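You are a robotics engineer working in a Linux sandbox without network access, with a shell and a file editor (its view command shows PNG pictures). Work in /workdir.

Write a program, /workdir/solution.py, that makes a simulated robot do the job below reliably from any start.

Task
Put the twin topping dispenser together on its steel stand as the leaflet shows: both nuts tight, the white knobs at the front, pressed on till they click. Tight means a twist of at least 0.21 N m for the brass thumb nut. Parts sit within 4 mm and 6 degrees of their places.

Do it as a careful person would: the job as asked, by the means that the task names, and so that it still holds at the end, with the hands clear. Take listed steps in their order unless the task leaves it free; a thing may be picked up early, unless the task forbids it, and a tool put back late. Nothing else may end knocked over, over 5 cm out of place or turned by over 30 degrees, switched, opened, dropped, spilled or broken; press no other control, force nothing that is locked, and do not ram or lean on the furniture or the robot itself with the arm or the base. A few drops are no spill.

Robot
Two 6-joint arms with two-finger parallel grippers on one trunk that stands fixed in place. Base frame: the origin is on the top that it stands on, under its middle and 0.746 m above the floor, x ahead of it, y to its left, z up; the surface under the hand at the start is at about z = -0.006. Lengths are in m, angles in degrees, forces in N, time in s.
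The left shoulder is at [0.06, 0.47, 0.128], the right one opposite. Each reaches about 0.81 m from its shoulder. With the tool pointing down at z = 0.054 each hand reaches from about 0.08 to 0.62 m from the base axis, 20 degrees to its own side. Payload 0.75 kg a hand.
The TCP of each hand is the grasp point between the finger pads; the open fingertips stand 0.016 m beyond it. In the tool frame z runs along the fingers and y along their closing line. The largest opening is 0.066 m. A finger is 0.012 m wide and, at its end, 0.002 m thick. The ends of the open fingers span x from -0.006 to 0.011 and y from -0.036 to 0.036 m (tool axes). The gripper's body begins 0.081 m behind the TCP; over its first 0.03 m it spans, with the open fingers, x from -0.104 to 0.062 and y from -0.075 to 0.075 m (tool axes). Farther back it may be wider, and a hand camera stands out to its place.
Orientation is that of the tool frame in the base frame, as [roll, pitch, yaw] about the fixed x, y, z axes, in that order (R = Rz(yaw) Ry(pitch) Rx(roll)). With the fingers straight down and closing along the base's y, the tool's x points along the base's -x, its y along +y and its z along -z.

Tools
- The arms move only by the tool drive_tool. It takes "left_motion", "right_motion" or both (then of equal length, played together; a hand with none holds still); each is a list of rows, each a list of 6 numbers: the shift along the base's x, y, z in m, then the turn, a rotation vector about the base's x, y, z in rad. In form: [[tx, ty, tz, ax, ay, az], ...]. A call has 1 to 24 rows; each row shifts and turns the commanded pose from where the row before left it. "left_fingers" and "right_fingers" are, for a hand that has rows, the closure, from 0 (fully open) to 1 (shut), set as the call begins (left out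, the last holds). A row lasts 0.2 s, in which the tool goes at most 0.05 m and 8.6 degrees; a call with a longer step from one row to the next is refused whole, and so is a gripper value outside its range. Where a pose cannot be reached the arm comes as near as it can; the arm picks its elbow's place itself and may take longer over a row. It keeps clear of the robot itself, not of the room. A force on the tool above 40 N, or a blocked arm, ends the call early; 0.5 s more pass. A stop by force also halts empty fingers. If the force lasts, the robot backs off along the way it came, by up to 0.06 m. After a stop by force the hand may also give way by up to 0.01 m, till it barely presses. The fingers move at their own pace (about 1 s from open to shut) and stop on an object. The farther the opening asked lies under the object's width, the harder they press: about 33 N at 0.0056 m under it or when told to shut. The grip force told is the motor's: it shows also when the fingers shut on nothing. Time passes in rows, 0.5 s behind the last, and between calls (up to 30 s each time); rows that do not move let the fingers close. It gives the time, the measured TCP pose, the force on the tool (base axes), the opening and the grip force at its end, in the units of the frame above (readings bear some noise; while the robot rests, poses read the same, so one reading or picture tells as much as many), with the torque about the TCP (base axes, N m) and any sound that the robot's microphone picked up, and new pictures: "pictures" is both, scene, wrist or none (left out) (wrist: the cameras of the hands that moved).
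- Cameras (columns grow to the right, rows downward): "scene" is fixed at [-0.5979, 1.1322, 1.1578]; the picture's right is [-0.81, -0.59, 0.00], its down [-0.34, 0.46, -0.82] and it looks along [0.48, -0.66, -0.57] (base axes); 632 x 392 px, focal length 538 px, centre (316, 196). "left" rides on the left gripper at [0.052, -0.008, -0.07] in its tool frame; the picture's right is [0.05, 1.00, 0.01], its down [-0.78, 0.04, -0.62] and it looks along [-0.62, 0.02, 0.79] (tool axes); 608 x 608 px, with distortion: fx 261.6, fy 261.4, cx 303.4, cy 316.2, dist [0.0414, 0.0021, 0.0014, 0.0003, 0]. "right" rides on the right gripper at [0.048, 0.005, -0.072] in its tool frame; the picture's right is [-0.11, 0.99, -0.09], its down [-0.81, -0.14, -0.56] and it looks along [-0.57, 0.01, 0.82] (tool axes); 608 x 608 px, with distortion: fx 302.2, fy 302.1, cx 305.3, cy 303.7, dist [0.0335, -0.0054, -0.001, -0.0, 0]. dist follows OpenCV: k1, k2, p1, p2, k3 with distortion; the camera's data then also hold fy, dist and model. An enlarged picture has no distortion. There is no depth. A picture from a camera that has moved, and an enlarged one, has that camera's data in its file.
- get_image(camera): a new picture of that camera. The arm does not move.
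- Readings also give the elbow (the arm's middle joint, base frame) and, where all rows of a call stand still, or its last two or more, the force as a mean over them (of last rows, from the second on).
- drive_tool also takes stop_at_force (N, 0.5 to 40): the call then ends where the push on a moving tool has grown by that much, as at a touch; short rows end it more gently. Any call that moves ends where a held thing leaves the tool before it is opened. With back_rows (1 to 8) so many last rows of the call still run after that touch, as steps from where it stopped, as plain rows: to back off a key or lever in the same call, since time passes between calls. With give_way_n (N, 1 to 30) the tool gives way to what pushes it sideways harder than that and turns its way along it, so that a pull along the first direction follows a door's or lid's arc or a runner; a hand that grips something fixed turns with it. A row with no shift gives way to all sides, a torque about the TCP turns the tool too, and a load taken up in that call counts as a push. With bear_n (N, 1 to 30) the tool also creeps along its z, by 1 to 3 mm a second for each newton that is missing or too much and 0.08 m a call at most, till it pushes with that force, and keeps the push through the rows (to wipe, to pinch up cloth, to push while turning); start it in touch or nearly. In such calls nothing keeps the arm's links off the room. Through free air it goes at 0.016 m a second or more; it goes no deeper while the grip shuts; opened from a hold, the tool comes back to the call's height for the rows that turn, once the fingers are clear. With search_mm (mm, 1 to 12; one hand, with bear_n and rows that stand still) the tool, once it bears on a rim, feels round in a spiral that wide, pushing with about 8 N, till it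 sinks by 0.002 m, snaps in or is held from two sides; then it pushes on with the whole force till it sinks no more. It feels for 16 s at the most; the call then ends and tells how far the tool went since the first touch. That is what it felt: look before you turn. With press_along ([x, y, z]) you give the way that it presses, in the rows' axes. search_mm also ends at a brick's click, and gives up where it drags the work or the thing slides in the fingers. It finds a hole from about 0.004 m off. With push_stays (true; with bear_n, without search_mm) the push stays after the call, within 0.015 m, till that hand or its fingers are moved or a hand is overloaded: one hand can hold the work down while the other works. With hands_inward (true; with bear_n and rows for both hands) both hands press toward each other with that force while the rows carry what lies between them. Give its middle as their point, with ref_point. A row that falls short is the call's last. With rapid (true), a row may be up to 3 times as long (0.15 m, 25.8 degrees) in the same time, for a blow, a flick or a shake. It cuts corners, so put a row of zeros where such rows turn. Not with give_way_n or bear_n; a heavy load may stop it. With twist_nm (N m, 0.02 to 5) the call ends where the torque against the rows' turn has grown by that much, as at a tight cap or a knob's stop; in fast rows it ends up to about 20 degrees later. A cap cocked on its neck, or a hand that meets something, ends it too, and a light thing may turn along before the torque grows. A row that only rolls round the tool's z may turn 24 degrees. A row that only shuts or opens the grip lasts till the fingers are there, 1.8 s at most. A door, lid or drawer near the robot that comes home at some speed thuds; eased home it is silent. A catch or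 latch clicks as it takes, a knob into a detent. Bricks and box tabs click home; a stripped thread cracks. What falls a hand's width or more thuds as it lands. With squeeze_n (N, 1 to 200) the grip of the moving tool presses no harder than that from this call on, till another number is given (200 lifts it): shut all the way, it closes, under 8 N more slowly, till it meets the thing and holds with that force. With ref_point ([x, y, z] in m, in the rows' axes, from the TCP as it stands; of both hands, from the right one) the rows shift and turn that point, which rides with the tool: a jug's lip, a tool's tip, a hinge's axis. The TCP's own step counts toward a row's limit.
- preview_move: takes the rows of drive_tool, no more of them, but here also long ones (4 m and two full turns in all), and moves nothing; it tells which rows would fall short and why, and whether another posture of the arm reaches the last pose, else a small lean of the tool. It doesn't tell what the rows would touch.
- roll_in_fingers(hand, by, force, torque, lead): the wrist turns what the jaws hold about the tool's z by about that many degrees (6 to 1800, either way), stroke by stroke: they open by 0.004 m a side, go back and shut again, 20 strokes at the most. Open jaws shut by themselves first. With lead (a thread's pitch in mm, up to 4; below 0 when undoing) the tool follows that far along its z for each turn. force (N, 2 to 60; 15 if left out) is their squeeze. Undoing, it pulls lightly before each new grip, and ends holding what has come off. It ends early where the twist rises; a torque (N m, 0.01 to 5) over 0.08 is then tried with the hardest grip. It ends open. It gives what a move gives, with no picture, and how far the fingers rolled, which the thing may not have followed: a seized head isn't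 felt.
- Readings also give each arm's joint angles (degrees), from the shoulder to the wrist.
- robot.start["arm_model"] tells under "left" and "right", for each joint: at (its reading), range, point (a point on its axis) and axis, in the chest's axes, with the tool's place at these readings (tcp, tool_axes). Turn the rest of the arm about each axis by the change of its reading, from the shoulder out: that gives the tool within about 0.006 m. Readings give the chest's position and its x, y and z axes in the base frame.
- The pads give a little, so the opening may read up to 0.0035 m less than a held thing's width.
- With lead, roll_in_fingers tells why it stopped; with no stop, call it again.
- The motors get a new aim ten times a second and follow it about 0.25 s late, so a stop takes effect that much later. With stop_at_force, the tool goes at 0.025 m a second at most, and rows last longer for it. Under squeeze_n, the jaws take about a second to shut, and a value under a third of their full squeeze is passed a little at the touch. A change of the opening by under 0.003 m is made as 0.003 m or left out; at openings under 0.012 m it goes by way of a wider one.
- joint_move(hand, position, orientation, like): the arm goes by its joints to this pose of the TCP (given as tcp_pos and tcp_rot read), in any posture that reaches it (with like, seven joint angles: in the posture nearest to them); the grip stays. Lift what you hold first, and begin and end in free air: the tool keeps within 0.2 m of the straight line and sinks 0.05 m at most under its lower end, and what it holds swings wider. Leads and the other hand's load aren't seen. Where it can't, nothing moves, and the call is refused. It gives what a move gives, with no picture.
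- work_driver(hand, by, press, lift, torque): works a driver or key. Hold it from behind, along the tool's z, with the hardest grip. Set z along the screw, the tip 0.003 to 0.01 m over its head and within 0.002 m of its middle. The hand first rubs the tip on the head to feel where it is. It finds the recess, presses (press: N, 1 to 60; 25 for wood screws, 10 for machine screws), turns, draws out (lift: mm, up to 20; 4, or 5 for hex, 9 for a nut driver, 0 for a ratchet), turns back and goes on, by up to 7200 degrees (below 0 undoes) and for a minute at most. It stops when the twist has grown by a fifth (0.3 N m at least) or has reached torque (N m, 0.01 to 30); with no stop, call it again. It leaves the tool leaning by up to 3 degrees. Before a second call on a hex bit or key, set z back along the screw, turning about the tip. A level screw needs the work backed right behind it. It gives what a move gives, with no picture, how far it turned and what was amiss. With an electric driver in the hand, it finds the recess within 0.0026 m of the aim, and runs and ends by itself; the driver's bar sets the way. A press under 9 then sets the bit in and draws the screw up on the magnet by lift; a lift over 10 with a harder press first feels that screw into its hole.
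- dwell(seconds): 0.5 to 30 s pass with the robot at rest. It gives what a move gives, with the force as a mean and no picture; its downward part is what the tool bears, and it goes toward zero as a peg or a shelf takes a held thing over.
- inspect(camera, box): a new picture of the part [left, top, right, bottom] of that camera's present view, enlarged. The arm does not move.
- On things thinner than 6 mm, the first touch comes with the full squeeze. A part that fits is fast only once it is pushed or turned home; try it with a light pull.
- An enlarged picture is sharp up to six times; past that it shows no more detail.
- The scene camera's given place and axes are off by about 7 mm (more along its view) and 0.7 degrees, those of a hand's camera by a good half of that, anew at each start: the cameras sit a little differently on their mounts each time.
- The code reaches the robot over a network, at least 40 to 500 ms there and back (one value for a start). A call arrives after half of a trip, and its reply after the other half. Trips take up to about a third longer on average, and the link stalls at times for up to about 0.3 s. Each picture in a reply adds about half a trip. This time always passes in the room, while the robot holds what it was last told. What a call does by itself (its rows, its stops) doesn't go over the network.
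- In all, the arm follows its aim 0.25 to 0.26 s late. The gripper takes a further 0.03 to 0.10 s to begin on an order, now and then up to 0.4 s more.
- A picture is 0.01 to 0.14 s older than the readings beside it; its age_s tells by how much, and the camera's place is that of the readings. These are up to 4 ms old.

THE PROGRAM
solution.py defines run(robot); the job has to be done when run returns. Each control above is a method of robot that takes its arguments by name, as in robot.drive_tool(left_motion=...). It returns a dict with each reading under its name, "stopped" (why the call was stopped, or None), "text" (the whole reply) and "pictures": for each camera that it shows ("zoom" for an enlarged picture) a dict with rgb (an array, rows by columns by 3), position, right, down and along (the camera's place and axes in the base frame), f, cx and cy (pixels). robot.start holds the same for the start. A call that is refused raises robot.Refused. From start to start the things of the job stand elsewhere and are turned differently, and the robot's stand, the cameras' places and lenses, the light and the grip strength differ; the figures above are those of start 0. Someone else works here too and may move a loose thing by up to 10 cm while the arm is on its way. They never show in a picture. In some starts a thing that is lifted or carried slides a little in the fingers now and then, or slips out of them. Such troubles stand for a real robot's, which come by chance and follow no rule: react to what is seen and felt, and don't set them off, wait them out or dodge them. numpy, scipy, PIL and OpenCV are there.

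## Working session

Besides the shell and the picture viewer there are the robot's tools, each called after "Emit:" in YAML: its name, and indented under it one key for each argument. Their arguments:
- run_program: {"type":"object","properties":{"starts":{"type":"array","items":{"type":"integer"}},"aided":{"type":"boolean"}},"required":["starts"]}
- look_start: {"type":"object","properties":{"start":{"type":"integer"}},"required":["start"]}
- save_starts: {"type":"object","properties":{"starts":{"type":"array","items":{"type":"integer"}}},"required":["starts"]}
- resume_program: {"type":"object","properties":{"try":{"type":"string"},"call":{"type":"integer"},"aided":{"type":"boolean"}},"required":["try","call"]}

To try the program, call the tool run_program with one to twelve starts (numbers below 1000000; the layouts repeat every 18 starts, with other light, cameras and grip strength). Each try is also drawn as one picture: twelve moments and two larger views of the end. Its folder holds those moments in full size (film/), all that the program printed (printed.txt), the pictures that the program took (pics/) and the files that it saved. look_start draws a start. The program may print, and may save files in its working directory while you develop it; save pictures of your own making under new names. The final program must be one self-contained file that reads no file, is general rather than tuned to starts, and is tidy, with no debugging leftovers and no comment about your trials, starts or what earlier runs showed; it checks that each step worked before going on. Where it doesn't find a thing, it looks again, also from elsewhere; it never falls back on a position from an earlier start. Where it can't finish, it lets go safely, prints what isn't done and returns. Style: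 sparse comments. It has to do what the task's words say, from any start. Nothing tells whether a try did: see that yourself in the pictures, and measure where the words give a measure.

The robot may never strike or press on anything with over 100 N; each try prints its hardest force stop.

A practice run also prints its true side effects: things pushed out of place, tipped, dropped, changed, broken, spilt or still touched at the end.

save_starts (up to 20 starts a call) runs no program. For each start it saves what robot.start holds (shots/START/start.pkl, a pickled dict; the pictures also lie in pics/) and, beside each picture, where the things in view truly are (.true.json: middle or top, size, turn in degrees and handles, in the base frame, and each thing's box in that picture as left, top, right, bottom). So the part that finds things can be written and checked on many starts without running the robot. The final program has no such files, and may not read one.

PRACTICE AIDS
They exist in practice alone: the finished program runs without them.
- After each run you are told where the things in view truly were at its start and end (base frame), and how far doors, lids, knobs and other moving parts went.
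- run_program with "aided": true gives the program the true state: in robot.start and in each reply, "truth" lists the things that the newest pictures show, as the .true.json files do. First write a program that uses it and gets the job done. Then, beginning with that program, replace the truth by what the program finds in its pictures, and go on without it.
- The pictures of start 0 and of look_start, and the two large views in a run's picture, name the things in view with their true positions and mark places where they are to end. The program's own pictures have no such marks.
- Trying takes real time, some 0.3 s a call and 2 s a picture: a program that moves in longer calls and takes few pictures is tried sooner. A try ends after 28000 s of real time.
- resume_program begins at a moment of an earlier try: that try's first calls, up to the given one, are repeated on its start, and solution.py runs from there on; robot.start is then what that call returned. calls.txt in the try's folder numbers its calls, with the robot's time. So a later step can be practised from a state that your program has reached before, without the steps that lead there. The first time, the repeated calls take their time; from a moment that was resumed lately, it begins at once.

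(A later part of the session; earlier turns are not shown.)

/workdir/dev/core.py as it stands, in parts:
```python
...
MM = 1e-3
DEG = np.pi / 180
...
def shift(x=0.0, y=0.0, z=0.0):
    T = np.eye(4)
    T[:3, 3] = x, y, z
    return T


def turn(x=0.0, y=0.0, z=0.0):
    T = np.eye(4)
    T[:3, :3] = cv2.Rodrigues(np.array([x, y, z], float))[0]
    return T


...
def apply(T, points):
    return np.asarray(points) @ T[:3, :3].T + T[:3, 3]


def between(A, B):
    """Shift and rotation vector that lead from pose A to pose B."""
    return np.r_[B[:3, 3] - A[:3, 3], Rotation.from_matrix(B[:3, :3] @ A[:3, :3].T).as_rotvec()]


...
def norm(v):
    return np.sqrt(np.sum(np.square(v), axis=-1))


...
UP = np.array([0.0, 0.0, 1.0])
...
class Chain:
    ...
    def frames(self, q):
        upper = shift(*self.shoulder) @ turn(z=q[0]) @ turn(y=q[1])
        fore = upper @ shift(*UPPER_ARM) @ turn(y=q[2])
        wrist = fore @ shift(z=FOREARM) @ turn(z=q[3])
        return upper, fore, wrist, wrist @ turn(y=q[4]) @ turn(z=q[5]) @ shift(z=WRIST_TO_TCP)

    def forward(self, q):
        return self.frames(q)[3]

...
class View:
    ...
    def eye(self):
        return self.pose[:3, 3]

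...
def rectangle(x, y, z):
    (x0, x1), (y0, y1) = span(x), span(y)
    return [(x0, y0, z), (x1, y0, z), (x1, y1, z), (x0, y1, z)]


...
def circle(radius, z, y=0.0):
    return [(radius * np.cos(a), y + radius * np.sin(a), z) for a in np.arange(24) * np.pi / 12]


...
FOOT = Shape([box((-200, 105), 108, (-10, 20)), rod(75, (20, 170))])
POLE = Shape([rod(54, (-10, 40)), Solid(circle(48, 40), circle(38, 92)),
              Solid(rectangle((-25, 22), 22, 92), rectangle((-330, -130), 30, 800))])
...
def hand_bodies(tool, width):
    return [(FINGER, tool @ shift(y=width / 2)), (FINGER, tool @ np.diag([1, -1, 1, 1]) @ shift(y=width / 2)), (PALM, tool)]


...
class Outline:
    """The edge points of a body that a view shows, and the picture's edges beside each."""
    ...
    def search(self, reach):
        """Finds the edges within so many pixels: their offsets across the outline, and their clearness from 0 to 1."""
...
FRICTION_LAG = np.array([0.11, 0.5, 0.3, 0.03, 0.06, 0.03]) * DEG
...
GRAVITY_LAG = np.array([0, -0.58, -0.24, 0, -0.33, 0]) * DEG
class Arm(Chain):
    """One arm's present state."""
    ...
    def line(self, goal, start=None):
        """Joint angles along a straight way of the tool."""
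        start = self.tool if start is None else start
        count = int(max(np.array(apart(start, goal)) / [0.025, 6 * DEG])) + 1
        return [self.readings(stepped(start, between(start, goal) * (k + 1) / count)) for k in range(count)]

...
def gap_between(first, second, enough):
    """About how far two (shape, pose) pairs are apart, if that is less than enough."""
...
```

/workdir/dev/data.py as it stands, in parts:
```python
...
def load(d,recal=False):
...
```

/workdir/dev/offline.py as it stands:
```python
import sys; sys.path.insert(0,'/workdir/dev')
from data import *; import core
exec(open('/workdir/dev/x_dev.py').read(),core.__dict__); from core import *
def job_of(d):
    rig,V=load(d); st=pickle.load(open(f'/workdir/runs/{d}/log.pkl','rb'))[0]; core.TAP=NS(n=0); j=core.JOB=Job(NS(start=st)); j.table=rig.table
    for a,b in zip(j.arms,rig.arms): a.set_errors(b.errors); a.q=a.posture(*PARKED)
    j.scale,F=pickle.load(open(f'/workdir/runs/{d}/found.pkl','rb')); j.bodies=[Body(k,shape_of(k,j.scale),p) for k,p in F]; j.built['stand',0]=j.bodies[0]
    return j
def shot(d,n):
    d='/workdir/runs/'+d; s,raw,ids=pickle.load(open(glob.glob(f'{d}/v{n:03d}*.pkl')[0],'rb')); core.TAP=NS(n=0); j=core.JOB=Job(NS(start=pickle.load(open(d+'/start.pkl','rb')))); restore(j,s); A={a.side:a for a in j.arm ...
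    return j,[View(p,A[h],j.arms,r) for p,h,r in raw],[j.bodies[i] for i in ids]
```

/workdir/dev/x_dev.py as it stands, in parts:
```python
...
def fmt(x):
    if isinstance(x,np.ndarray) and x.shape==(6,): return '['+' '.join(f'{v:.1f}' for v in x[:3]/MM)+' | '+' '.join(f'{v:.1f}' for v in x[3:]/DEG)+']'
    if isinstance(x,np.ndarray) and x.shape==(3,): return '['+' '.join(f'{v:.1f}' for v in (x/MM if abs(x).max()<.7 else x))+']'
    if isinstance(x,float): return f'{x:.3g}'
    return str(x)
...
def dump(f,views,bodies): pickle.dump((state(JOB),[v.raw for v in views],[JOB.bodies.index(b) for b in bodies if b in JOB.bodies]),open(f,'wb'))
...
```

Emit:
run_program:
  starts: [1,5]

```text
start 1: the program ran to its end; ended at 244 s after 797 calls; force stops 0; side effects: none; picture: runs/032_start1/film.png
truly, at the start (base frame, m): spill dish middle [0.148, -0.291, 0.0], turned -80.0 degrees; dispenser bridge middle [0.261, 0.046, 0.006], turned 99.0 degrees; topping chute middle [0.033, 0.266, 0.017], turned -104.0 degrees; paddle wheel middle [0.356, 0.422, 0.01], turned -71.0 degrees; topping hopper middle [0.559, 0.331, 0.053], turned -73.0 degrees; hopper lid middle [0.544, 0.131, 0.004], turned 153.0 degrees; topping chute middle [0.491, -0.177, 0.017], turned 124.0 degrees; paddle wheel middle [0.327, -0.232, 0.01], turned -55.0 degrees; topping hopper middle [0.522, -0.327, 0.053], turned 134.0 degrees; hopper lid middle [0.502, -0.041, 0.004], turned 15.0 degrees; brass thumb nut middle [0.293, 0.282, -0.002], turned -86.0 degrees; paddle knob middle [0.238, 0.445, 0.012], turned -88.0 degrees; brass thumb nut middle [0.144, 0.001, -0.002], turned -12.0 degrees; paddle knob middle [0.244, 0.372, 0.012], turned 92.0 degrees; dispenser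 stand middle [0.374, 0.061, 0.053], turned -85.0 degrees; bridge rest middle [0.249, 0.049, -0.004], turned -85.0 degrees
truly, at the end (base frame, m): spill dish middle [0.148, -0.291, 0.0], turned -80.0 degrees; dispenser bridge middle [0.261, 0.046, 0.006], turned 99.0 degrees; topping chute middle [0.033, 0.266, 0.017], turned -104.0 degrees; paddle wheel middle [0.356, 0.422, 0.01], turned -71.0 degrees; topping hopper middle [0.559, 0.331, 0.053], turned -73.0 degrees; hopper lid middle [0.544, 0.131, 0.004], turned 153.0 degrees; topping chute middle [0.491, -0.177, 0.017], turned 124.0 degrees; paddle wheel middle [0.327, -0.232, 0.01], turned -55.0 degrees; topping hopper middle [0.522, -0.327, 0.053], turned 134.0 degrees; hopper lid middle [0.502, -0.041, 0.004], turned 15.0 degrees; brass thumb nut middle [0.293, 0.282, -0.002], turned -86.0 degrees; paddle knob middle [0.238, 0.445, 0.012], turned -88.0 degrees; brass thumb nut middle [0.144, 0.001, -0.002], turned -12.0 degrees; paddle knob middle [0.244, 0.372, 0.012], turned 92.0 degrees; knob rest middle [0.241, 0.408, -0.005], turned -85.0 degrees; wooden r letter middle [0.432, -0.781, 0.033], turned 95.0 degrees
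{'stopped': None, 'text': 'every row is in reach', 'every row is in reach': ''}
{'stopped': None, 'text': 'every row is in reach', 'every row is in reach': ''}
700

start 5: the program ran to its end; ended at 418 s after 797 calls; force stops 0; side effects: none; picture: runs/032_start5/film.png
truly, at the start (base frame, m): spill dish middle [0.077, -0.305, 0.009], turned 161.0 degrees; dispenser bridge middle [0.133, 0.01, 0.016], turned 90.0 degrees; topping chute middle [0.252, 0.461, 0.026], turned 161.0 degrees; paddle wheel middle [0.294, 0.321, 0.019], turned -71.0 degrees; topping hopper middle [0.49, 0.115, 0.061], turned -109.0 degrees; hopper lid middle [0.448, 0.307, 0.013], turned -100.0 degrees; topping chute middle [0.121, -0.232, 0.026], turned -127.0 degrees; paddle wheel middle [0.219, -0.322, 0.019], turned -100.0 degrees; topping hopper middle [0.262, -0.186, 0.061], turned -83.0 degrees; hopper lid middle [0.37, -0.249, 0.013], turned -123.0 degrees; brass thumb nut middle [0.189, 0.259, 0.008], turned -111.0 degrees; paddle knob middle [0.136, 0.292, 0.022], turned 104.0 degrees; brass thumb nut middle [0.193, -0.121, 0.008], turned -93.0 degrees; paddle knob middle [0.135, 0.218, 0.021], turned 97.0 degrees; dispenser stand middle [0.308, 0.039, 0.061], turned -85.0 degrees; bridge rest middle [0.141, 0.02, 0.006], turned -93.0 degrees
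truly, at the end (base frame, m): spill dish middle [0.077, -0.305, 0.009], turned 161.0 degrees; dispenser bridge middle [0.133, 0.01, 0.016], turned 90.0 degrees; topping chute middle [0.252, 0.461, 0.026], turned 161.0 degrees; paddle wheel middle [0.294, 0.321, 0.019], turned -71.0 degrees; topping hopper middle [0.49, 0.115, 0.061], turned -109.0 degrees; hopper lid middle [0.448, 0.307, 0.013], turned -100.0 degrees; topping chute middle [0.121, -0.232, 0.026], turned -127.0 degrees; paddle wheel middle [0.219, -0.322, 0.019], turned -100.0 degrees; topping hopper middle [0.262, -0.186, 0.061], turned -83.0 degrees; hopper lid middle [0.37, -0.249, 0.013], turned -123.0 degrees; brass thumb nut middle [0.189, 0.259, 0.008], turned -111.0 degrees; paddle knob middle [0.136, 0.292, 0.022], turned 104.0 degrees; brass thumb nut middle [0.193, -0.121, 0.008], turned -93.0 degrees; paddle knob middle [0.135, 0.218, 0.021], turned 97.0 degrees; leaflet middle [0.574, -0.292, 0.13], turned -91.0 degrees; knob rest middle [0.135, 0.255, 0.004], turned -91.0 degrees
{'stopped': None, 'text': 'right hand would fall short: row 1, 2 (row 1: joint 6 at its end (1 is at the shoulder); short by 0.059 m and 19.0 degrees; another posture of the arm reaches the last pose)', 'right hand would fall short': 'row 1, 2 (row 1: joint 6 at its end (1 is at the shoulder); short by 0.059 m and 19.0 degrees; another posture of the arm reaches the last pose)'}
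{'stopped': None, 'text': "right hand would fall short: row 1, 2 (row 1: the arm can't take that pose from this posture; short by 0.133 m and 48.0 degrees; no clear posture reaches the last pose from here)", 'right hand would fall short': "row 1, 2 (row 1: the arm can't take that pose from this posture; short by 0.133 m and 48.0 degrees; no clear posture reaches the last pose from here)"}
700
```

```bash
cd /workdir; cat dev/plot.py; cat > /tmp/a.py <<'E'
import sys; sys.path.insert(0,'/workdir/dev')
from offline import *
import re
st=pickle.load(open('runs/032_start1/start.pkl','rb')); A={s:Arm(s,st) for s in('left','right')}
for d in ('032_start1','032_start5'):
  D=pickle.load(open(f'runs/{d}/fric.pkl','rb'))
  for side in A:
    a=A[side]; E=[e for e in D if e[0]==side]
    q0,qt,aim,q=[np.array([e[i] for e in E]) for i in (1,2,3,4)]
    lag=(aim-q)/DEG; sg=np.sign(qt-q0)
    F=[]
    for x in q:
        u,f,w,t=a.frames(x); dirn=u[:3,1]; h=np.cross(dirn,UP)
        F.append([h@(f[:3,3]-u[:3,3]),h@(w[:3,3]-f[:3,3]),h@(t[:3,3]-w[:3,3]), np.cross(t[:3,3]-w[:3,3],-UP)@f[:3,2], np.cross(t[:3,3]-w[:3,3],-UP)@w[:3,1]])
    F=np.array(F); print(d,side)
    for j in range(6):
        cols={0:[],1:[0,1,2],2:[1,2],3:[3],4:[4],5:[]}[j]
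        X=np.c_[np.ones(len(q)),F[:,cols]-F[:,cols].mean(0)]; X=np.c_[X,X*sg[:,[j]]]
        ok=np.abs(lag).max(1)<3
        c=np.linalg.lstsq(X[ok],lag[ok,j],rcond=None)[0]; r=lag[:,j]-X@c
        X0=np.c_[np.ones(len(q)),sg[:,j]]; r0=lag[:,j]-X0@np.linalg.lstsq(X0[ok],lag[ok,j],rcond=None)[0]
        print(j,c.round(2),'res',r[ok].std().round(3),'const',r0[ok].std().round(3),[(r*sg[:,j])[k::3][ok[k::3]].mean().round(2) for k in range(3)],[r[k::3][ok[k::3]].std().round(2) for k in range(3)],'ac',np.corrcoef(r[ok][1:],r[ok][:-1])[0,1].round(2))
R=sum((pickle.load(open(f'runs/{d}/map.pkl','rb')) for d in ('032_start1','032_start5')),[])
print(collections.Counter(re.sub(r'[\d.]+ (m|deg)','N',t)[:110] for T,t in R).most_common(8))
E
python3 /tmp/a.py
```

```text
import numpy as np,cv2
def scatter(series,w=420,h=220,title='',ylim=None):
    im=np.full((h,w,3),255,np.uint8); X=np.concatenate([s[0] for s in series]);Y=np.concatenate([s[1] for s in series])
    x0,x1=X.min(),X.max(); y0,y1=ylim or (Y.min(),Y.max())
    fy=lambda y:int(h-8-(y-y0)/(y1-y0+1e-9)*(h-24))
    st=10**np.floor(np.log10((y1-y0)/2+1e-9)); st*=1 if (y1-y0)/st<8 else 2 if (y1-y0)/st<14 else 5
    for y in np.arange(np.ceil(y0/st)*st,y1,st): cv2.line(im,(30,fy(y)),(w,fy(y)),(220,220,220)); cv2.putText(im,'%.3g'%round(y,6),(0,fy(y)+4),0,.35,(0,0,0))
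    for x,y,c in series:
        for a,b in zip(x,y): cv2.circle(im,(int(32+(a-x0)/(x1-x0+1e-9)*(w-36)),fy(b)),2,c,-1)
    cv2.putText(im,title,(40,12),0,.45,(0,0,0)); return im
def grid(ims,c,f='/tmp/m.png'):
    ims=list(ims)
    while len(ims)%c: ims.append(np.zeros_like(ims[0]))
    cv2.imwrite(f,np.vstack([np.hstack(ims[j:j+c]) for j in range(0,len(ims),c)]))
032_start1 left
0 [0.24 0.24] res 0.482 const 0.482 [0.04, -0.05, 0.0] [0.55, 0.47, 0.42] ac 0.64
1 [-0.49 -3.76  4.19  0.91  0.37  0.94  1.8  -1.1 ] res 0.37 const 0.505 [-0.03, 0.08, -0.05] [0.4, 0.39, 0.31] ac 0.47
2 [ -0.85   7.03  -3.29   0.35 -21.36  -1.91] res 0.399 const 0.43 [0.11, 0.1, -0.21] [0.41, 0.4, 0.34] ac 0.3
3 [-0.61 -0.52  0.14  0.44] res 0.459 const 0.459 [0.08, 0.02, -0.1] [0.48, 0.42, 0.48] ac 0.7
4 [0.64 5.01 0.1  0.36] res 0.595 const 0.629 [0.02, 0.15, -0.17] [0.68, 0.58, 0.49] ac 0.64
5 [0.32 0.11] res 0.598 const 0.598 [0.08, 0.02, -0.1] [0.66, 0.54, 0.59] ac 0.69
032_start1 right
0 [-0.49  0.03] res 0.435 const 0.435 [-0.01, 0.07, -0.06] [0.45, 0.46, 0.38] ac 0.55
1 [-0.43 -2.11 15.96  0.75  0.32  2.14  0.55 -0.42] res 0.307 const 0.386 [0.07, -0.02, -0.06] [0.37, 0.28, 0.25] ac 0.35
2 [ -0.97 -50.45   1.47   0.26  19.16  -0.61] res 0.366 const 0.386 [0.22, -0.08, -0.13] [0.4, 0.29, 0.31] ac 0.08
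3 [ 0.43 -3.71  0.06 -1.  ] res 0.323 const 0.35 [0.01, 0.05, -0.06] [0.36, 0.33, 0.27] ac 0.5
4 [ 0.19 -2.16  0.2  -0.62] res 0.432 const 0.441 [0.05, -0.05, -0.0] [0.51, 0.42, 0.33] ac 0.47
5 [-0.45  0.17] res 0.462 const 0.462 [0.07, -0.0, -0.07] [0.52, 0.45, 0.41] ac 0.54
032_start5 left
0 [-0.04  0.13] res 0.51 const 0.51 [-0.13, 0.2, -0.07] [0.62, 0.5, 0.38] ac 0.62
1 [-0.13 -3.86  7.14 -0.14  0.27  1.06 -4.99 -1.11] res 0.297 const 0.438 [0.03, 0.01, -0.04] [0.31, 0.3, 0.24] ac 0.48
2 [ -0.82   0.08  -1.17   0.38 -17.61  -0.15] res 0.361 const 0.368 [0.15, 0.05, -0.21] [0.36, 0.34, 0.32] ac 0.28
3 [-0.38 -1.81  0.11  1.4 ] res 0.367 const 0.38 [0.07, 0.03, -0.1] [0.38, 0.37, 0.34] ac 0.68
4 [ 0.17  1.11  0.07 -1.08] res 0.424 const 0.429 [0.04, 0.06, -0.1] [0.45, 0.44, 0.37] ac 0.54
5 [0.05 0.06] res 0.523 const 0.523 [-0.08, 0.13, -0.06] [0.56, 0.56, 0.44] ac 0.63
032_start5 right
0 [-0.28  0.08] res 0.512 const 0.512 [0.02, -0.04, 0.02] [0.59, 0.51, 0.43] ac 0.59
1 [-0.95 -0.54 29.75  0.28  0.32  1.7   0.57  0.64] res 0.307 const 0.332 [0.07, -0.05, -0.02] [0.33, 0.32, 0.26] ac 0.28
2 [ -0.66 -47.83   0.62   0.38   9.7   -0.42] res 0.312 const 0.325 [0.15, -0.07, -0.07] [0.33, 0.31, 0.25] ac 0.19
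3 [ 0.22 -4.33  0.01  0.08] res 0.658 const 0.674 [0.26, -0.0, -0.26] [0.68, 0.68, 0.61] ac 0.63
4 [-0.02 -0.88  0.17 -0.57] res 0.426 const 0.428 [0.02, -0.08, 0.06] [0.49, 0.44, 0.3] ac 0.51
5 [-0.2   0.26] res 0.625 const 0.625 [0.27, 0.01, -0.28] [0.64, 0.62, 0.61] ac 0.58
[('every row is in reach', 825), ("right hand would fall short: row 2 (row 2: the arm would meet the robot's body; short by N and Nrees; no clear", 315), ('right hand would fall short: row 1, 2 (row 1: joint 6 at its end (1 is at the shoulder); short by N and Nrees;', 161), ("right hand would fall short: row 1, 2 (row 1: the arm would meet the robot's body; short by N and Nrees; no cl", 77), ("right hand would fall short: row 2 (row 2: the arm would meet the robot's body; short by N and Nrees; another ", 15), ("right hand would fall short: row 1, 2 (row 1: the arm can't take that pose from this posture; short by N and N", 6), ("right hand would fall short: row 1, 2 (row 1: the arm would meet the robot's body; short by N and Nrees; anoth", 1)]
```

```bash
cd /workdir; cat > /tmp/a.py <<'E'
import sys; sys.path.insert(0,'/workdir/dev')
from offline import *
st=pickle.load(open('runs/032_start1/start.pkl','rb')); A={s:Arm(s,st) for s in('left','right')}
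D=pickle.load(open(f'runs/032_start1/fric.pkl','rb')); a=A['left']
E=[e for e in D if e[0]=='left']
for e in E[9:33]:
    print(((e[2]-e[1])/DEG).round(1),((e[3]-e[4])/DEG),core.fmt(between(a.forward(e[4]),a.forward(e[3]))))
print(E[10][6][-500:])
E
python3 /tmp/a.py
```

```text
[ -7.3  20.9 -15.5  -7.5   8.7   0.6] [-0.24 -0.91 -0.62 -0.52 -0.3   0.07] [0.5 -3.8 9.4 | -1.3 -1.4 -0.2]
[ 0.3  1.4  0.9 -0.5 -0.2 -0.5] [ 0.15 -1.11  0.44 -0.55 -0.59 -0.08] [-1.0 -0.5 5.1 | -1.0 -0.9 0.5]
[0.4 0.2 0.2 0.2 0.1 0.3] [-0.06 -0.9   0.18 -0.04 -0.26 -0.05] [-0.8 -0.2 4.7 | -0.4 -0.9 0.1]
[ 40.1 -47.   33.2  10.1  -4.3 144.9] [ 0.08  0.23 -0.94 -0.08  1.   -0.05] [-0.1 -0.1 4.1 | -0.2 0.3 0.1]
[-1.2 -0.4 -1.1  1.4 -0.4  1.9] [ 0.04  0.19 -1.6  -0.38  0.97  0.2 ] [1.8 -0.8 8.5 | -0.2 -0.5 -0.2]
[-0.2  0.4  0.2 -0.1  0.1 -0.1] [-0.61  0.34 -0.99  0.13  1.24 -0.54] [-0.4 -1.7 3.8 | -0.2 0.6 -0.1]
[-54.7  28.2 -15.4  22.8   7.8 -39.5] [-0.17  0.09 -1.82 -0.31  1.61  0.34] [0.7 -2.5 8.8 | -0.2 0.1 0.1]
[-0.5  1.  -1.9 -0.2 -0.5 -0.1] [ 0.06  0.08 -1.98 -0.72  1.04  0.58] [2.2 -4.3 9.2 | -1.0 -0.1 0.0]
[ 0.3  0.2  0.1 -0.2  0.2 -0.2] [ 0.34  0.13 -1.01 -0.52  1.09  0.55] [0.2 0.1 4.0 | -0.1 0.5 0.3]
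[-16.1   0.8 -14.5 -41.3  26.6 -68.1] [ 0.01 -0.33 -1.19 -1.1   0.22 -0.18] [-1.8 -3.6 8.0 | -1.6 0.2 0.1]
[-1.8 -1.3 -1.2  0.1 -0.2  1.8] [ 0.17 -0.93 -1.28 -0.93  0.1   0.25] [-1.4 -2.3 10.7 | -2.4 -0.3 -0.2]
[-0.3 -0.1 -0.3  0.1 -0.2 -0.2] [-0.04 -0.97 -0.86 -0.8   0.24 -0.08] [-2.7 -0.8 8.9 | -1.8 -0.1 -0.1]
[35.6 -9.2 22.2 34.  -3.9 11.1] [ 0.18 -0.97 -0.53 -0.38  0.59  0.29] [-1.4 -0.3 5.0 | -0.7 -0.6 0.2]
[ 1.3 -1.8 -1.6  1.9  1.  -0.6] [ 0.15 -0.91 -1.47 -0.5   0.78  0.07] [0.8 -1.8 8.9 | -1.1 -1.3 0.4]
[ 0.3  0.1 -0.3 -0.3 -0.  -0.3] [ 0.5  -0.22 -0.89 -0.62  0.4   0.58] [0.7 -1.0 4.1 | -0.9 -0.2 0.2]
[ 41.2  10.5  -7.  -42.   -3.6 -13.8] [ 0.55 -0.65 -0.88 -0.99  0.29  0.33] [3.1 -0.3 7.7 | -0.6 -1.6 0.3]
[-0.9  0.2  0.2 -0.  -0.3  0.3] [ 0.17 -0.8  -0.02 -0.79  0.14  0.33] [-0.2 -2.1 4.1 | -0.6 -1.0 0.0]
[ 0.1 -0.2 -0.1  0.4  0.1  0.1] [ 0.21 -1.29 -0.59 -0.58  0.24  0.32] [1.2 -0.9 8.2 | -0.1 -1.9 -0.0]
[-70.7  22.2 -38.5   4.8  21.9 -67.6] [-0.5  -0.81 -0.75  0.14 -0.35 -0.43] [-1.3 -2.4 7.0 | -1.3 -1.3 -0.0]
[ 1.  -1.5  1.2  1.3 -1.3  0.5] [-0.3  -2.33  0.32  0.13 -0.86 -0.14] [-3.2 1.7 10.5 | -2.2 -1.8 0.0]
[-0.2  0.2 -0.2  0.3  0.  -0.2] [-0.41 -0.88 -0.65  0.   -0.32 -0.27] [-1.3 -2.3 7.1 | -1.4 -1.2 -0.1]
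[ 13.9  -4.8  -3.   -5.4 -19.2 129.4] [ 0.41 -1.12 -1.73 -1.22  0.86  0.41] [-1.7 -0.2 18.0 | -2.2 -1.0 -0.4]
[-1.2 -0.6  0.2 -0.3 -1.5  1.9] [ 0.1  -1.12 -1.   -0.79  0.86  0.47] [-3.7 0.6 13.6 | -1.5 -0.6 -0.7]
[-0.2 -0.  -0.1  0.1 -0.2 -0.3] [ 0.21 -1.11 -0.83 -0.95  0.77  0.18] [-3.5 0.7 12.8 | -1.5 -0.4 -0.3]
33, 0.2223]
right_tcp_rot: [-177.4, 8.2, -148.5]
right_force: [0.2, 0.6, -2.6]
right_ft_torque: [-0.02, 0.09, -0.02]
right_gripper_width: 0.066
right_grasp_force: 0.1
right_joint angles: [49.4, -8.3, 0.0, 100.9, -5.0, 80.5, 18.5]
right_elbow: [0.0699, -0.458, 0.4329]
left joints allow a turn about the tool's z of: [220.0, -130.0]
right joints allow a turn about the tool's z of: [150.0, -190.0]
chest position: [-0.0002, -0.0, 0.1281]
chest axes: [[1.0, 0.0, 0.0], [0.0, 1.0, 0.0], [0.0, 0.0, 1.0]]
```

```bash
cd /workdir; cat dev/x_fric2.py; cat > /tmp/a.py <<'E'
import sys; sys.path.insert(0,'/workdir/dev')
from offline import *
st=pickle.load(open('runs/032_start1/start.pkl','rb')); A={s:Arm(s,st) for s in('left','right')}
for d in ('032_start1','032_start5'):
  D=pickle.load(open(f'runs/{d}/fric.pkl','rb'))
  for side,a in A.items():
    E=[e for e in D if e[0]==side]; X=[]
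    for e in E:
        q=e[4]; lag=GRAVITY_LAG+np.sign(e[2]-e[1])*FRICTION_LAG
        s=between(a.forward(q+lag),a.forward(e[3])); R=turn(z=-q[0])[:3,:3]
        X.append(np.r_[R@s[:3]/MM,R@s[3:]/DEG])
    X=np.array(X); dX=np.diff(X,axis=0); print(d,side,'mean',X.mean(0),'std',X.std(0))
    for k in range(3): print('  ',['2deg','0.4deg','big'][k],dX[k::3].std(0),'slope',np.array([np.polyfit(X[:-1][k::3,i],X[1:][k::3,i],1)[0] for i in range(6)]))
E
python3 /tmp/a.py
```

```text
np.set_printoptions(suppress=True,linewidth=200,precision=2)
def run(robot):
    def show(r,tag): print(tag,*[np.array(r[h+k])*s for h in ('left','right') for k,s in (('_tcp_pos',1e3),('_tcp_rot',1))])
    v=np.array([.006,.005,.008,.01,.01,.01])
    rows=[-2*v,0*v,v,.5*v,.3*v,.2*v,0*v]
    for i in range(8):
        m=[x.tolist() for x in rows]; show(robot.drive_tool(left_motion=m,right_motion=m),'same')
    for i in range(14):
        m=[x.tolist() for x in rows]; m[0][1]+=.0002; show(robot.drive_tool(left_motion=m,right_motion=m),'y+.2')
    for i in range(5):
        m=[[0]*6]; show(robot.drive_tool(left_motion=m,right_motion=m),'zero')
    for i in range(14):
        m=[[0,.0002,0,0,0,0]]; show(robot.drive_tool(left_motion=m,right_motion=m),'step')
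032_start1 left mean [-1.15 -1.18  3.12 -0.56  0.45 -0.11] std [1.11 1.   1.79 0.4  0.8  0.25]
   2deg [1.39 0.72 1.87 0.29 0.43 0.23] slope [0.28 0.75 0.45 0.64 0.86 0.51]
   0.4deg [1.06 0.71 1.86 0.2  0.46 0.19] slope [0.46 0.57 0.26 0.82 0.7  0.66]
   big [1.25 1.23 2.45 0.47 1.06 0.34] slope [0.3  0.26 0.01 0.29 0.08 0.18]
032_start1 right mean [ 0.79 -0.13  3.39  0.41 -0.   -0.02] std [1.13 0.84 1.79 0.31 0.56 0.21]
   2deg [1.08 0.76 1.87 0.24 0.53 0.25] slope [0.77 0.51 0.38 0.62 0.55 0.3 ]
   0.4deg [1.51 0.8  2.13 0.21 0.49 0.26] slope [0.23 0.6  0.26 0.57 0.55 0.02]
   big [1.52 1.18 2.37 0.44 0.86 0.28] slope [-0.06  0.1  -0.01 -0.11 -0.27  0.35]
032_start5 left mean [ 0.79 -1.25  1.62 -0.4   0.42 -0.1 ] std [1.21 1.14 1.92 0.33 0.65 0.22]
   2deg [1.26 0.78 2.02 0.23 0.47 0.26] slope [0.41 0.68 0.41 0.7  0.77 0.46]
   0.4deg [1.17 0.9  1.97 0.2  0.54 0.23] slope [0.56 0.5  0.3  0.67 0.5  0.31]
   big [1.36 1.69 2.94 0.38 0.86 0.27] slope [ 0.16 -0.15 -0.23  0.37  0.04  0.28]
032_start5 right mean [-0.38 -0.33  3.77  0.18 -0.42 -0.08] std [0.94 0.86 1.77 0.58 0.53 0.26]
   2deg [1.25 0.89 1.79 0.19 0.45 0.3 ] slope [0.22 0.39 0.37 0.87 0.67 0.53]
   0.4deg [1.4  0.76 1.69 0.15 0.39 0.25] slope [-0.1   0.64  0.45  0.93  0.65  0.31]
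   big [1.31 1.26 2.1  0.88 0.78 0.33] slope [-0.21 -0.07  0.32 -0.2  -0.08 -0.  ]
```

```bash
cd /workdir; cat > /tmp/a.py <<'E'
import sys; sys.path.insert(0,'/workdir/dev')
from offline import *
import re
R=sum((pickle.load(open(f'runs/{d}/map.pkl','rb')) for d in ('032_start1','032_start5')),[])
im=np.full((520,1000,3),255,np.uint8); P=lambda x,y:(int(20+(0.12-y)*1330),int(500-(x+.02)*1330))
for y in np.arange(-.6,.13,.1): cv2.line(im,P(-.02,y),P(.34,y),(220,220,220)); cv2.putText(im,'%.1f'%y,P(-.03,y),0,.4,(0,0,0))
for x in np.arange(0,.35,.1): cv2.line(im,P(x,-.6),P(x,.12),(220,220,220)); cv2.putText(im,'%.1f'%x,P(x,.135),0,.4,(0,0,0))
cv2.rectangle(im,P(.165,-.362),P(-.14,-.578),(0,0,0)); cv2.circle(im,P(0,0),72,(0,0,0))
for T,t in R:
    p=P(*T[:2,3])
    if t.startswith('every'): cv2.circle(im,p,2,(0,160,0),-1)
    elif "row 2 (row 2: the arm would meet" in t: cv2.putText(im,'%d'%(float(re.search(r'by ([\d.]+) m',t)[1])*100+.5),(p[0]-4,p[1]+4),0,.35,(0,0,255))
    elif 'meet' in t: cv2.circle(im,p,2,(255,0,0),-1)
cv2.imwrite('/tmp/m.png',im)
E
python3 /tmp/a.py
```

```text
(no output)
```

View /tmp/m.png

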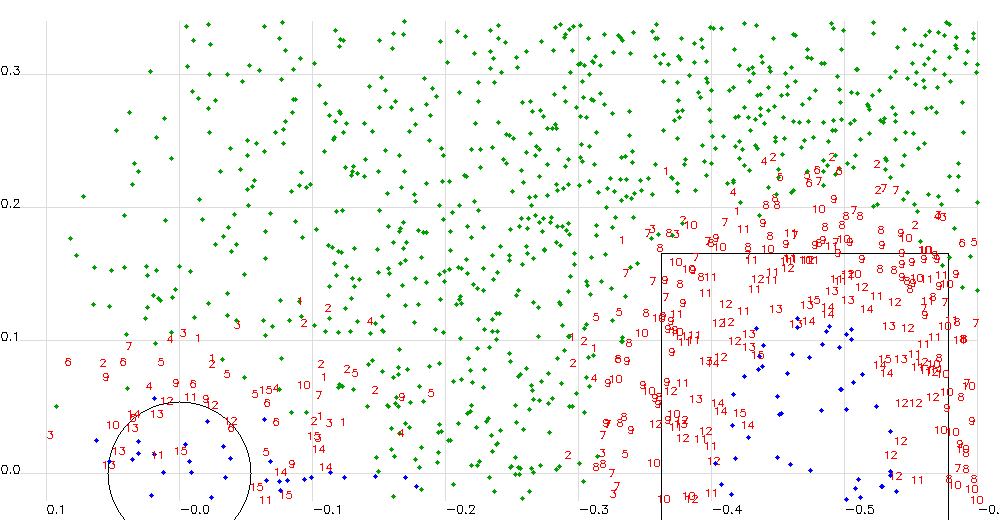

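```bash
cd /workdir; cat src/30_shapes.py | sed -n 1,116p | grep -n "def \|class " ; cat > /tmp/a.py <<'E'
import sys; sys.path.insert(0,'/workdir/dev')
from offline import *
import re
from scipy.optimize import least_squares
R=sum((pickle.load(open(f'runs/{d}/map.pkl','rb')) for d in ('032_start1','032_start5')),[])
S=[]
for T,t in R:
    if t.startswith('every'): S.append((T,0))
    elif "row 2 (row 2: the arm would meet" in t:
        m=re.search(r'by ([\d.]+) m and ([\d.]+)',t); S.append((shift(z=float(m[1]))@T,float(m[1])+1e-6))
pickle.dump(S,open('/tmp/S.pkl','wb'))
for name,fix,sel in (('foot',(FOOT,shift(.06,-.47)),lambda T:T[1,3]<-.24),('pole',(POLE,np.eye(4)),lambda T:T[1,3]>=-.24)):
    G=np.array([[min(gap_between(h,fix,.1) for h in hand_bodies(T,.066)[:2]),gap_between(hand_bodies(T,.066)[2],fix,.1),s] for T,s in S if sel(T)])*1e3
    g=G[:,:2].min(1); b=(G[:,2]>0)&(G[:,2]<90)
    print(name,'boundary',np.percentile(g[b],[0,10,25,50,75,90,100]).round(),'free',np.sort(g[G[:,2]==0])[:40:3].round())
    print(G[b][np.argsort(-g[b])[:10]].round().tolist())
E
python3 /tmp/a.py
```

```text
3:class Solid:
6:    def __init__(self, low, high):
9:    def moved(self, T):
12:    def planes(self):
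22:    def edges(self):
31:def span(extent):
35:def rectangle(x, y, z):
40:def rounded(x, y, z, radius):
46:def circle(radius, z, y=0.0):
50:def box(x, y, z):
54:def rod(radius, z, y=0.0):
58:def hole(radius, z, facing, y=0.0, T=np.eye(4)):
65:def paired(*solids):
69:class Shape:
72:    def __init__(self, solids, holes=(), scale=1.0, spacing=MM):
99:    def depth(self, points):
104:    def hides(self, eye, points):
114:    def facing(self, eye):
foot boundary [-12.   1.   4.  12.  21.  27.  38.] free [-14.  -7.  -6.  -3.  -1.   2.   3.   4.   6.   7.   9.  10.  13.  13.]
[[38.0, 57.0, 79.0], [35.0, 41.0, 84.0], [34.0, 58.0, 78.0], [33.0, 56.0, 76.0], [32.0, 49.0, 88.0], [33.0, 32.0, 81.0], [31.0, 57.0, 79.0], [31.0, 40.0, 73.0], [30.0, 52.0, 89.0], [30.0, 47.0, 87.0]]
pole boundary [-26. -15. -12.  -7.  -4.   1.   3.] free [-10.  -3.  -0.   1.   2.   4.   7.   7.  11.  12.  14.  15.  16.  20.]
[[3.0, 24.0, 47.0], [2.0, 10.0, 18.0], [2.0, 21.0, 38.0], [31.0, 1.0, 62.0], [8.0, 1.0, 10.0], [8.0, 1.0, 27.0], [17.0, -1.0, 9.0], [-3.0, 0.0, 50.0], [-3.0, -2.0, 43.0], [5.0, -3.0, 10.0]]
```

```bash
cd /workdir; sed -n 31,102p src/30_shapes.py; cat > /tmp/a.py <<'E'
import sys; sys.path.insert(0,'/workdir/dev')
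from offline import *
from scipy.optimize import least_squares
S=[(T,s) for T,s in pickle.load(open('/tmp/S.pkl','rb')) if T[1,3]<-.24 and norm(T[:2,3]-[.06,-.47])<.24 and s<.115 and T[0,3]>0.0]
P=np.array([np.concatenate([apply(shift(-.06,.47)@p,sh.sparse) for sh,p in hand_bodies(T,.066)]) for T,s in S])*1e3; b=np.array([s>0 for T,s in S]); print(P.shape,b.sum())
def gap(v):
    a,c,h0,r,h,r2,h2=v
    pts=[(sx*p,sy*q,z) for sx in(1,-1) for sy in (1,-1) for p,q in((a,c),(c,a)) for z in(-20,h0)]+[tuple(x) for x in circle(r,h)]
    E=ConvexHull(pts).equations
    g=(P@E[:,:3].T+E[:,3]).max(2).min(1)
    g2=np.maximum(norm(P[...,:2])-r2,P[...,2]-h2).min(1)
    return np.minimum(g,g2)
def res(v):
    g=gap(v); return np.where(b,g,np.minimum(g,0))
o=least_squares(res,[110,70,25,70,80,70,170],loss='soft_l1',diff_step=1e-2); g=gap(o.x); print(o.x,np.percentile(g[b],[0,5,25,50,75,95,100]),np.sort(g[~b])[:10])
E
python3 /tmp/a.py
```

```text
def span(extent):
    return extent if np.ndim(extent) else (-extent, extent)


def rectangle(x, y, z):
    (x0, x1), (y0, y1) = span(x), span(y)
    return [(x0, y0, z), (x1, y0, z), (x1, y1, z), (x0, y1, z)]


def rounded(x, y, z, radius):
    return [(sx * (x - radius) + radius * np.cos(a), sy * (y - radius) + radius * np.sin(a), z)
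            for k, (sx, sy) in enumerate(((1, 1), (-1, 1), (-1, -1), (1, -1)))
            for a in (k + np.linspace(0, 1, 5)) * np.pi / 2]


def circle(radius, z, y=0.0):
    return [(radius * np.cos(a), y + radius * np.sin(a), z) for a in np.arange(24) * np.pi / 12]


def box(x, y, z):
    return Solid(*(rectangle(x, y, end) for end in span(z)))


def rod(radius, z, y=0.0):
    return Solid(*(circle(radius, end, y) for end in span(z)))


def hole(radius, z, facing, y=0.0, T=np.eye(4)):
    """The rim of a round hole in a face, as edges."""
    ring = apply(T, np.array(circle(radius, z, y)) * MM)
    normal = np.tile(T[:3, 2] * facing, (len(ring), 1))
    return np.stack([ring, np.roll(ring, -1, 0), normal, normal], 1)


def paired(*solids):
    return list(solids) + [s.moved(turn(z=np.pi)) for s in solids]


class Shape:
    """A union of solids, with points along the edges that a camera can see."""

    def __init__(self, solids, holes=(), scale=1.0, spacing=MM):
        self.solids = [Solid(*s.rings * scale / MM) for s in solids]
        planes = [s.planes() for s in self.solids]
        self.planes = np.concatenate(planes)
        self.starts = np.cumsum([0] + [len(p) for p in planes[:-1]])
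        self.corners = np.concatenate([s.rings.reshape(-1, 3) for s in self.solids])
        self.low, self.high = self.corners.min(0), self.corners.max(0)
        self.middle = (self.low + self.high) / 2
        self.radius = norm(self.corners - self.middle).max()
        self.edges = np.concatenate([s.edges() for s in self.solids] + [h * [[scale], [scale], [1], [1]] for h in holes])
        counts = np.ceil(norm(self.edges[:, 1] - self.edges[:, 0]) / spacing).astype(int)
        which = np.repeat(np.arange(len(counts)), counts)
        share = np.concatenate([(np.arange(n) + 0.5) / n for n in counts])
        a, b, n1, n2 = self.edges[which].transpose(1, 0, 2)
        points = a + (b - a) * share[:, None]
        bend = np.sum(n1 * n2, 1)
        beside = [self.depth(points + 0.12 * MM * d) < 0 for d in (unit(n1 - n2) + n1 / 4, unit(n2 - n1) + n2 / 4, unit(n1 + n2))]
        filled = np.sum(beside, 0)
        real = np.where(bend > 0.9, ~beside[2], (filled == 0) | (filled == 2))
        self.which, self.share = which[real], share[real]
        self.points, self.tangents = points[real], unit(b - a)[real]
        self.normals = np.stack([n1, n2])[:, real]
        self.smooth = ((bend > 0.9) & (bend < 0.9999))[real]
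        self.lengths = (norm(b - a) / counts[which])[real]
        pool = np.r_[self.corners[ConvexHull(self.corners).vertices], self.points]
        self.sparse = pool[np.unique(np.round(pool / (self.radius / 14 + MM)), axis=0, return_index=True)[1]]

    def depth(self, points):
        """Roughly the distance of points from the shape; below zero inside it."""
        heights = points @ self.planes[:, :3].T + self.planes[:, 3]
        return np.maximum.reduceat(heights, self.starts, axis=1).min(1)
(480, 567, 3) 201
[108.75  55.76  89.71 101.42  46.22  54.8  145.37] [-12.93  -3.86  -1.76   0.24   2.35   4.64  11.15] [-11.07  -9.67  -9.39  -7.72  -7.03  -6.91  -5.91  -3.72  -3.42  -3.14]
```

```bash
cd /workdir; cat >> /tmp/a.py <<'E'
def gap(v):
    r,h,r2,h2,m=v; R=norm(P[...,:2])
    d=lambda r,h:np.hypot(np.maximum(R-r+m,0),np.maximum(P[...,2]-h+m,0))+np.minimum(np.maximum(R-r+m,P[...,2]-h+m),0)-m
    return np.minimum(d(r,h),d(r2,h2)).min(1)
o=least_squares(res,[115,90,55,145,10],loss='soft_l1',diff_step=1e-2); g=gap(o.x); print(o.x,np.percentile(g[b],[0,5,25,50,75,95,100]),np.sort(g[~b])[:10])
E
sed -i '/^o=least_squares(res,\[110/d' /tmp/a.py; python3 /tmp/a.py; grep -h "stroke\|tight" runs/031_start3/log.txt | cut -c1-80; grep -h " look " runs/031_start[36]/log.txt | awk '{print $NF}' | xargs;  grep -h " at \|seated\|==" runs/031_start3/log.txt | head -32 | cut -c1-90
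```

```text
(480, 567, 3) 201
[ 112.46   90.43   57.65  134.94 -215.63] [-7.31 -4.58 -1.94  0.31  2.15  5.59 10.42] [-12.    -5.05  -4.88  -4.51  -2.76  -2.66  -2.06  -1.86  -1.36  -0.99]
148 stroke 0 [0.7 -0.1 27.1] 157 0.0311
151 stroke 1 [0.6 -0.2 25.8] 157 0.032
154 stroke 2 [1.0 -0.3 25.5] 157 0.0311
158 stroke 3 [0.9 -0.3 20.2] 157 0.0317
161 stroke 4 [0.9 -0.3 19.0] 157 0.0311
164 stroke 5 [0.9 -0.4 19.2] 157 0.0311
166 stroke 6 [2.1 -0.2 19.2] 133 0.0324
168 tight -50.1 [-0.43, -0.25, -0.02]
198 stroke 0 [1.3 2.1 25.1] 158 0.0313
201 stroke 1 [1.0 0.6 21.5] 157 0.0311
204 stroke 2 [0.7 0.1 22.1] 157 0.0313
207 stroke 3 [2.2 3.4 15.9] -21.5 0.0311
210 tight 13.9 [0.12, 0.08, 0.09]
211 stroke 4 [1.5 1.2 17.5] 158 0.0311
213 stroke 5 [1.5 1.4 17.0] 23.8 0.0311
216 tight 13.7 [0.12, 0.44, 0.04]
217 stroke 6 [1.3 1.7 17.9] 158 0.0311
220 stroke 7 [1.1 0.8 17.9] 157 0.0311
222 stroke 8 [1.4 1.9 17.7] -90.9 0.0315
224 tight -52.6 [-0.18, 0.01, -0.14]
0.499 0.687 0.594 0.577 0.609 0.61 0.643 0.488 0.673 0.562 0.651
35 == dish 0 right 0 lean 10 0.0603 [54.0, 49.0, 50.0, 9.0, 71.0, -37.0]
53 at [-1.0 -1.8 15.5 | -0.0 1.7 0.8] 14.6 16.4
63 at [1.1 0.8 -1.2 | 0.1 -1.8 -0.4] -2.25 -0.0692
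67 seated [1.4 0.2 -1.8 | -0.0 -1.5 -0.2] 0.502
67 == bridge 0 left 0 lean 20 0.0603 [-48.0, 31.0, 68.0, -15.0, 68.0, 56.0]
90 at [2.6 -1.0 37.2 | -0.3 -0.1 -0.2] 36.5 38
105 at [-1.1 0.7 17.1 | 0.7 0.0 0.1] 15.6 18.6
110 at [-0.7 0.3 -1.2 | 0.1 0.1 0.4] -1.43 -0.915
114 seated [-0.5 0.4 -0.2 | 0.1 0.1 0.1] 0.741
114 == nut 1 left 0 lean 0 0.0323 [-42.0, 20.0, 79.0, 0.0, 81.0, 7.0]
134 at [-0.7 -2.0 18.5 | -1.6 -0.4 -0.0] 18 19
147 at [0.6 -0.3 1.3 | 1.0 0.5 -0.2] 0.976 1.67
172 seated [0.2 -0.3 -0.4 | 0.3 -0.5 -0.0] 0.624
172 == nut -1 right 0 lean 0 0.0323 [48.0, 25.0, 71.0, 4.0, 82.0, 8.0]
192 at [0.7 2.1 20.7 | 2.4 1.3 0.1] 19.7 21.8
197 at [1.0 -0.5 -0.8 | -2.3 -1.1 -0.1] -1.74 0.2
228 seated [-0.0 -0.2 -0.3 | 1.0 0.3 -0.0] 0.624
228 == chute -1 right 0 lean 30 0.0495 [46.0, 22.0, 81.0, 27.0, 54.0, 126.0]
248 at [1.0 -2.4 37.3 | -0.3 -0.3 0.5] 37.1 37.6
255 at [-0.7 0.2 18.9 | -0.8 0.9 -0.1] 18.1 19.7
259 at [-0.2 0.7 0.3 | -0.1 0.3 -0.0] 0.0675 0.508
263 seated [0.2 -0.1 0.2 | -0.5 0.1 -0.3] 0.695
263 == chute 1 left 0 lean 20 0.0603 [-55.0, 23.0, 77.0, 17.0, 69.0, -50.0]
282 at [-0.2 -0.5 41.0 | 0.1 -0.5 -0.2] 40.7 41.3
291 at [0.8 -0.7 22.3 | -0.0 0.5 0.1] 22.1 22.6
295 at [-0.5 -0.1 0.4 | -0.4 0.3 -0.1] 0.0841 0.764
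299 seated [-0.5 -0.0 -0.1 | 0.0 0.0 -0.0] 0.687
299 == wheel 1 left 0 lean 10 0.0262 [-47.0, 17.0, 78.0, -4.0, 67.0, -38.0]
318 at [0.4 -0.4 36.4 | 1.0 -0.4 -0.6] 35.9 37
332 at [0.8 -0.1 19.0 | 0.5 0.6 -0.0] 18.5 19.4
336 at [-1.6 -2.2 13.4 | 3.7 -10.0 1.8] 7.38 19.4
340 at [1.1 -3.4 14.2 | 2.3 -6.6 2.7] 10.3 18.1
```

```bash
cd /workdir; cat >> dev/offline.py <<'E'
def overlay(job,v,bodies,k=2,crop=(0,1,0,1),gamma=.55):
    im=(255*(v.rgb[...,::-1]/255.)**gamma).astype(np.uint8); im=cv2.resize(im,None,fx=k,fy=k,interpolation=cv2.INTER_CUBIC)
    for j,b in enumerate(bodies):
        for p in Outline(v,b,job.bodies,gap=5).pixels: cv2.circle(im,tuple((((p+.5)*k-.5)*16).astype(int)),12,(0,255,255) if j else (255,0,255),-1,cv2.LINE_AA,4)
    h=im.shape[0]; return im[::-1,::-1][int(h*crop[0]):int(h*crop[1]),int(h*crop[2]):int(h*crop[3])]
E
cat > /tmp/a.py <<'E'
import sys; sys.path.insert(0,'/workdir/dev')
from offline import *
job,views,bodies=shot('031_start3',53)
cv2.imwrite('/tmp/m.png',np.hstack([overlay(job,views[i],bodies,1.25,(.15,.85,0,1)) for i in (1,3)]))
E
python3 /tmp/a.py; sed -n 1,40p dev/shapefit.py | cut -c1-220
```

```text
from core import *
import json,os,sys
from types import SimpleNamespace as NS
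AX=turn(y=np.pi/2)
def barx(l,y,z,r):
    return Solid(*(rounded((z[1]-z[0])/2,(y[1]-y[0])/2,e,r) for e in(-l,l))).moved(shift(0,np.mean(y)*MM,np.mean(z)*MM)@AX)
def stand(p):
    return [barx(p.x-p.e,(-p.y,p.y),(0,p.t),p.e),barx(p.y-p.e,(-p.x,p.x),(0,p.t),p.e).moved(turn(z=np.pi/2))]+paired(barx(p.ry,(p.rx0,p.rx1),(p.t-2,p.rz),p.re).moved(turn(z=np.pi/2)),barx(p.sx,(p.sy0,p.sy1),(p.t-2,p.rz),
def bridge(p):
    z=(0,p.t)
    return [box(p.wx,p.wy0,z)]+paired(box((p.wx,p.x),p.y,z),box(p.wx,(p.wy1,p.y),z)),[hole(p.r,zz,f,y) for y in (-p.py,p.py) for zz,f in ((0,-1),(p.t,1))]
def shell(a,b,c,d):
    R=np.array([a,b,c,d],float); return [Solid(R[:,i-1],R[:,i]) for i in range(R.shape[1])]
def dish(p):
    return [Solid(rounded(p.x0-p.w,p.y0-p.w,0,p.r-p.w),rounded(p.x0-p.w,p.y0-p.w,p.f,p.r-p.w))]+shell(rounded(p.x0,p.y0,0,p.r),rounded(p.x,p.y,p.h,p.r),rounded(p.x-p.w,p.y-p.w,p.h,p.r-p.w),rounded(p.x0-p.w,p.y0-p.w,0,p.r
def chute(p):
    X=(p.x-p.w,p.x); yi=p.y-p.w
    return paired(box(p.x,(yi,p.y),(p.z0,p.h)),box(X,(p.n,yi),(p.z0,p.h)),box(X,(-yi,-p.n),(p.z0,p.h)),box(X,p.n,(p.z0,p.zn)),
      box(X[0],(p.sy-p.sw,yi),(p.z0,p.z1)),box((p.sx-p.sw,X[0]),p.sy-p.sw,(p.z0,p.z1)),box(p.sx,(p.sy-p.sw,p.sy),(0,p.z0)),box((p.sx-p.sw,p.sx),p.sy-p.sw,(0,p.z0))),[]
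def wheel(p):
    s=[rod(p.r,(-p.a+p.c,p.b)),Solid(circle(p.r2,-p.a),circle(p.r,-p.a+p.c)),rod(p.hub,p.l)]+[box(p.t,p.R,p.l).moved(turn(z=k*np.pi/3)) for k in range(3)]
    return [x.moved(AX) for x in s],[]
def nut(p):
    return [rod(p.R,(p.c,p.h-p.c)),Solid(circle(p.R,p.h-p.c),circle(p.R-p.c,p.h)),Solid(circle(p.R,p.c),circle(p.R-p.c,0))],[hole(p.r,p.h,1),hole(p.r,0,-1)]
def knob(p):
    return [rod(p.R,(-p.l+p.c,p.l)).moved(AX),Solid(circle(p.R-p.c,-p.l),circle(p.R,-p.l+p.c)).moved(AX)],[hole(p.r,p.l,1,T=AX)]
def lid(p):
    return [box(p.px,p.py,(0,p.z0)),box(p.x,p.y,(p.z0,p.z1)),box(p.hx,p.hy,(p.z1,p.h))],[]
def hopper(p):
    X=(p.x-p.w,p.x); yi=p.y-p.w; R=rectangle
    s=paired(box(p.x,(yi,p.y),(p.z0,p.z1)),box(X,(p.n,yi),(p.z0,p.z1)),box(X,(-yi,-p.n),(p.z0,p.z1)),box(X,p.n,(p.zn,p.z1)),
      box(p.tx,(p.ty0,p.ty1),(0,p.tz)),box((p.ux0,p.ux1),(p.uy0,p.uy1),(0,p.tz)),box((p.ux0,p.ux1),(-p.uy1,-p.uy0),(0,p.tz)))
    s+=shell(R(p.x,p.y,p.z1),R(p.X,p.Y,p.z2),R(p.X-p.W,p.Y-p.W,p.z2),R(p.x-p.W,p.y-p.W,p.z1))
    s+=paired(box(p.X,(p.Y-p.W,p.Y),(p.z2,p.h)),box((p.X-p.W,p.X),p.Y-p.W,(p.z2,p.h)))
    return s,[]
P0=dict(stand=dict(e=2,re=1,r1=5.5,h1=106,x=60,y=140,t=10,rx0=29.5,rx1=33.5,ry=68,rz=13,sx=22.4,sy0=86.5,sy1=90.5,r=7,h=100,py=125,r2=4,h2=124,r3=3,h3=125),
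 bridge=dict(x=28,y=140,t=8,wx=15.5,wy0=31.5,wy1=68.5,r=4.7,py=125),
 dish=dict(x=28,y=85,x0=26,y0=83,h=20,w=2,f=2,r=9),
 chute=dict(x=23,y=28,w=3,z0=24,z1=26.5,h=54,zn=46,n=6.8,sx=15,sy=18,sw=3),
 wheel=dict(r=6,r2=4.5,c=2,a=46,b=26,hub=10,l=18,t=1.5,R=22.5),
```

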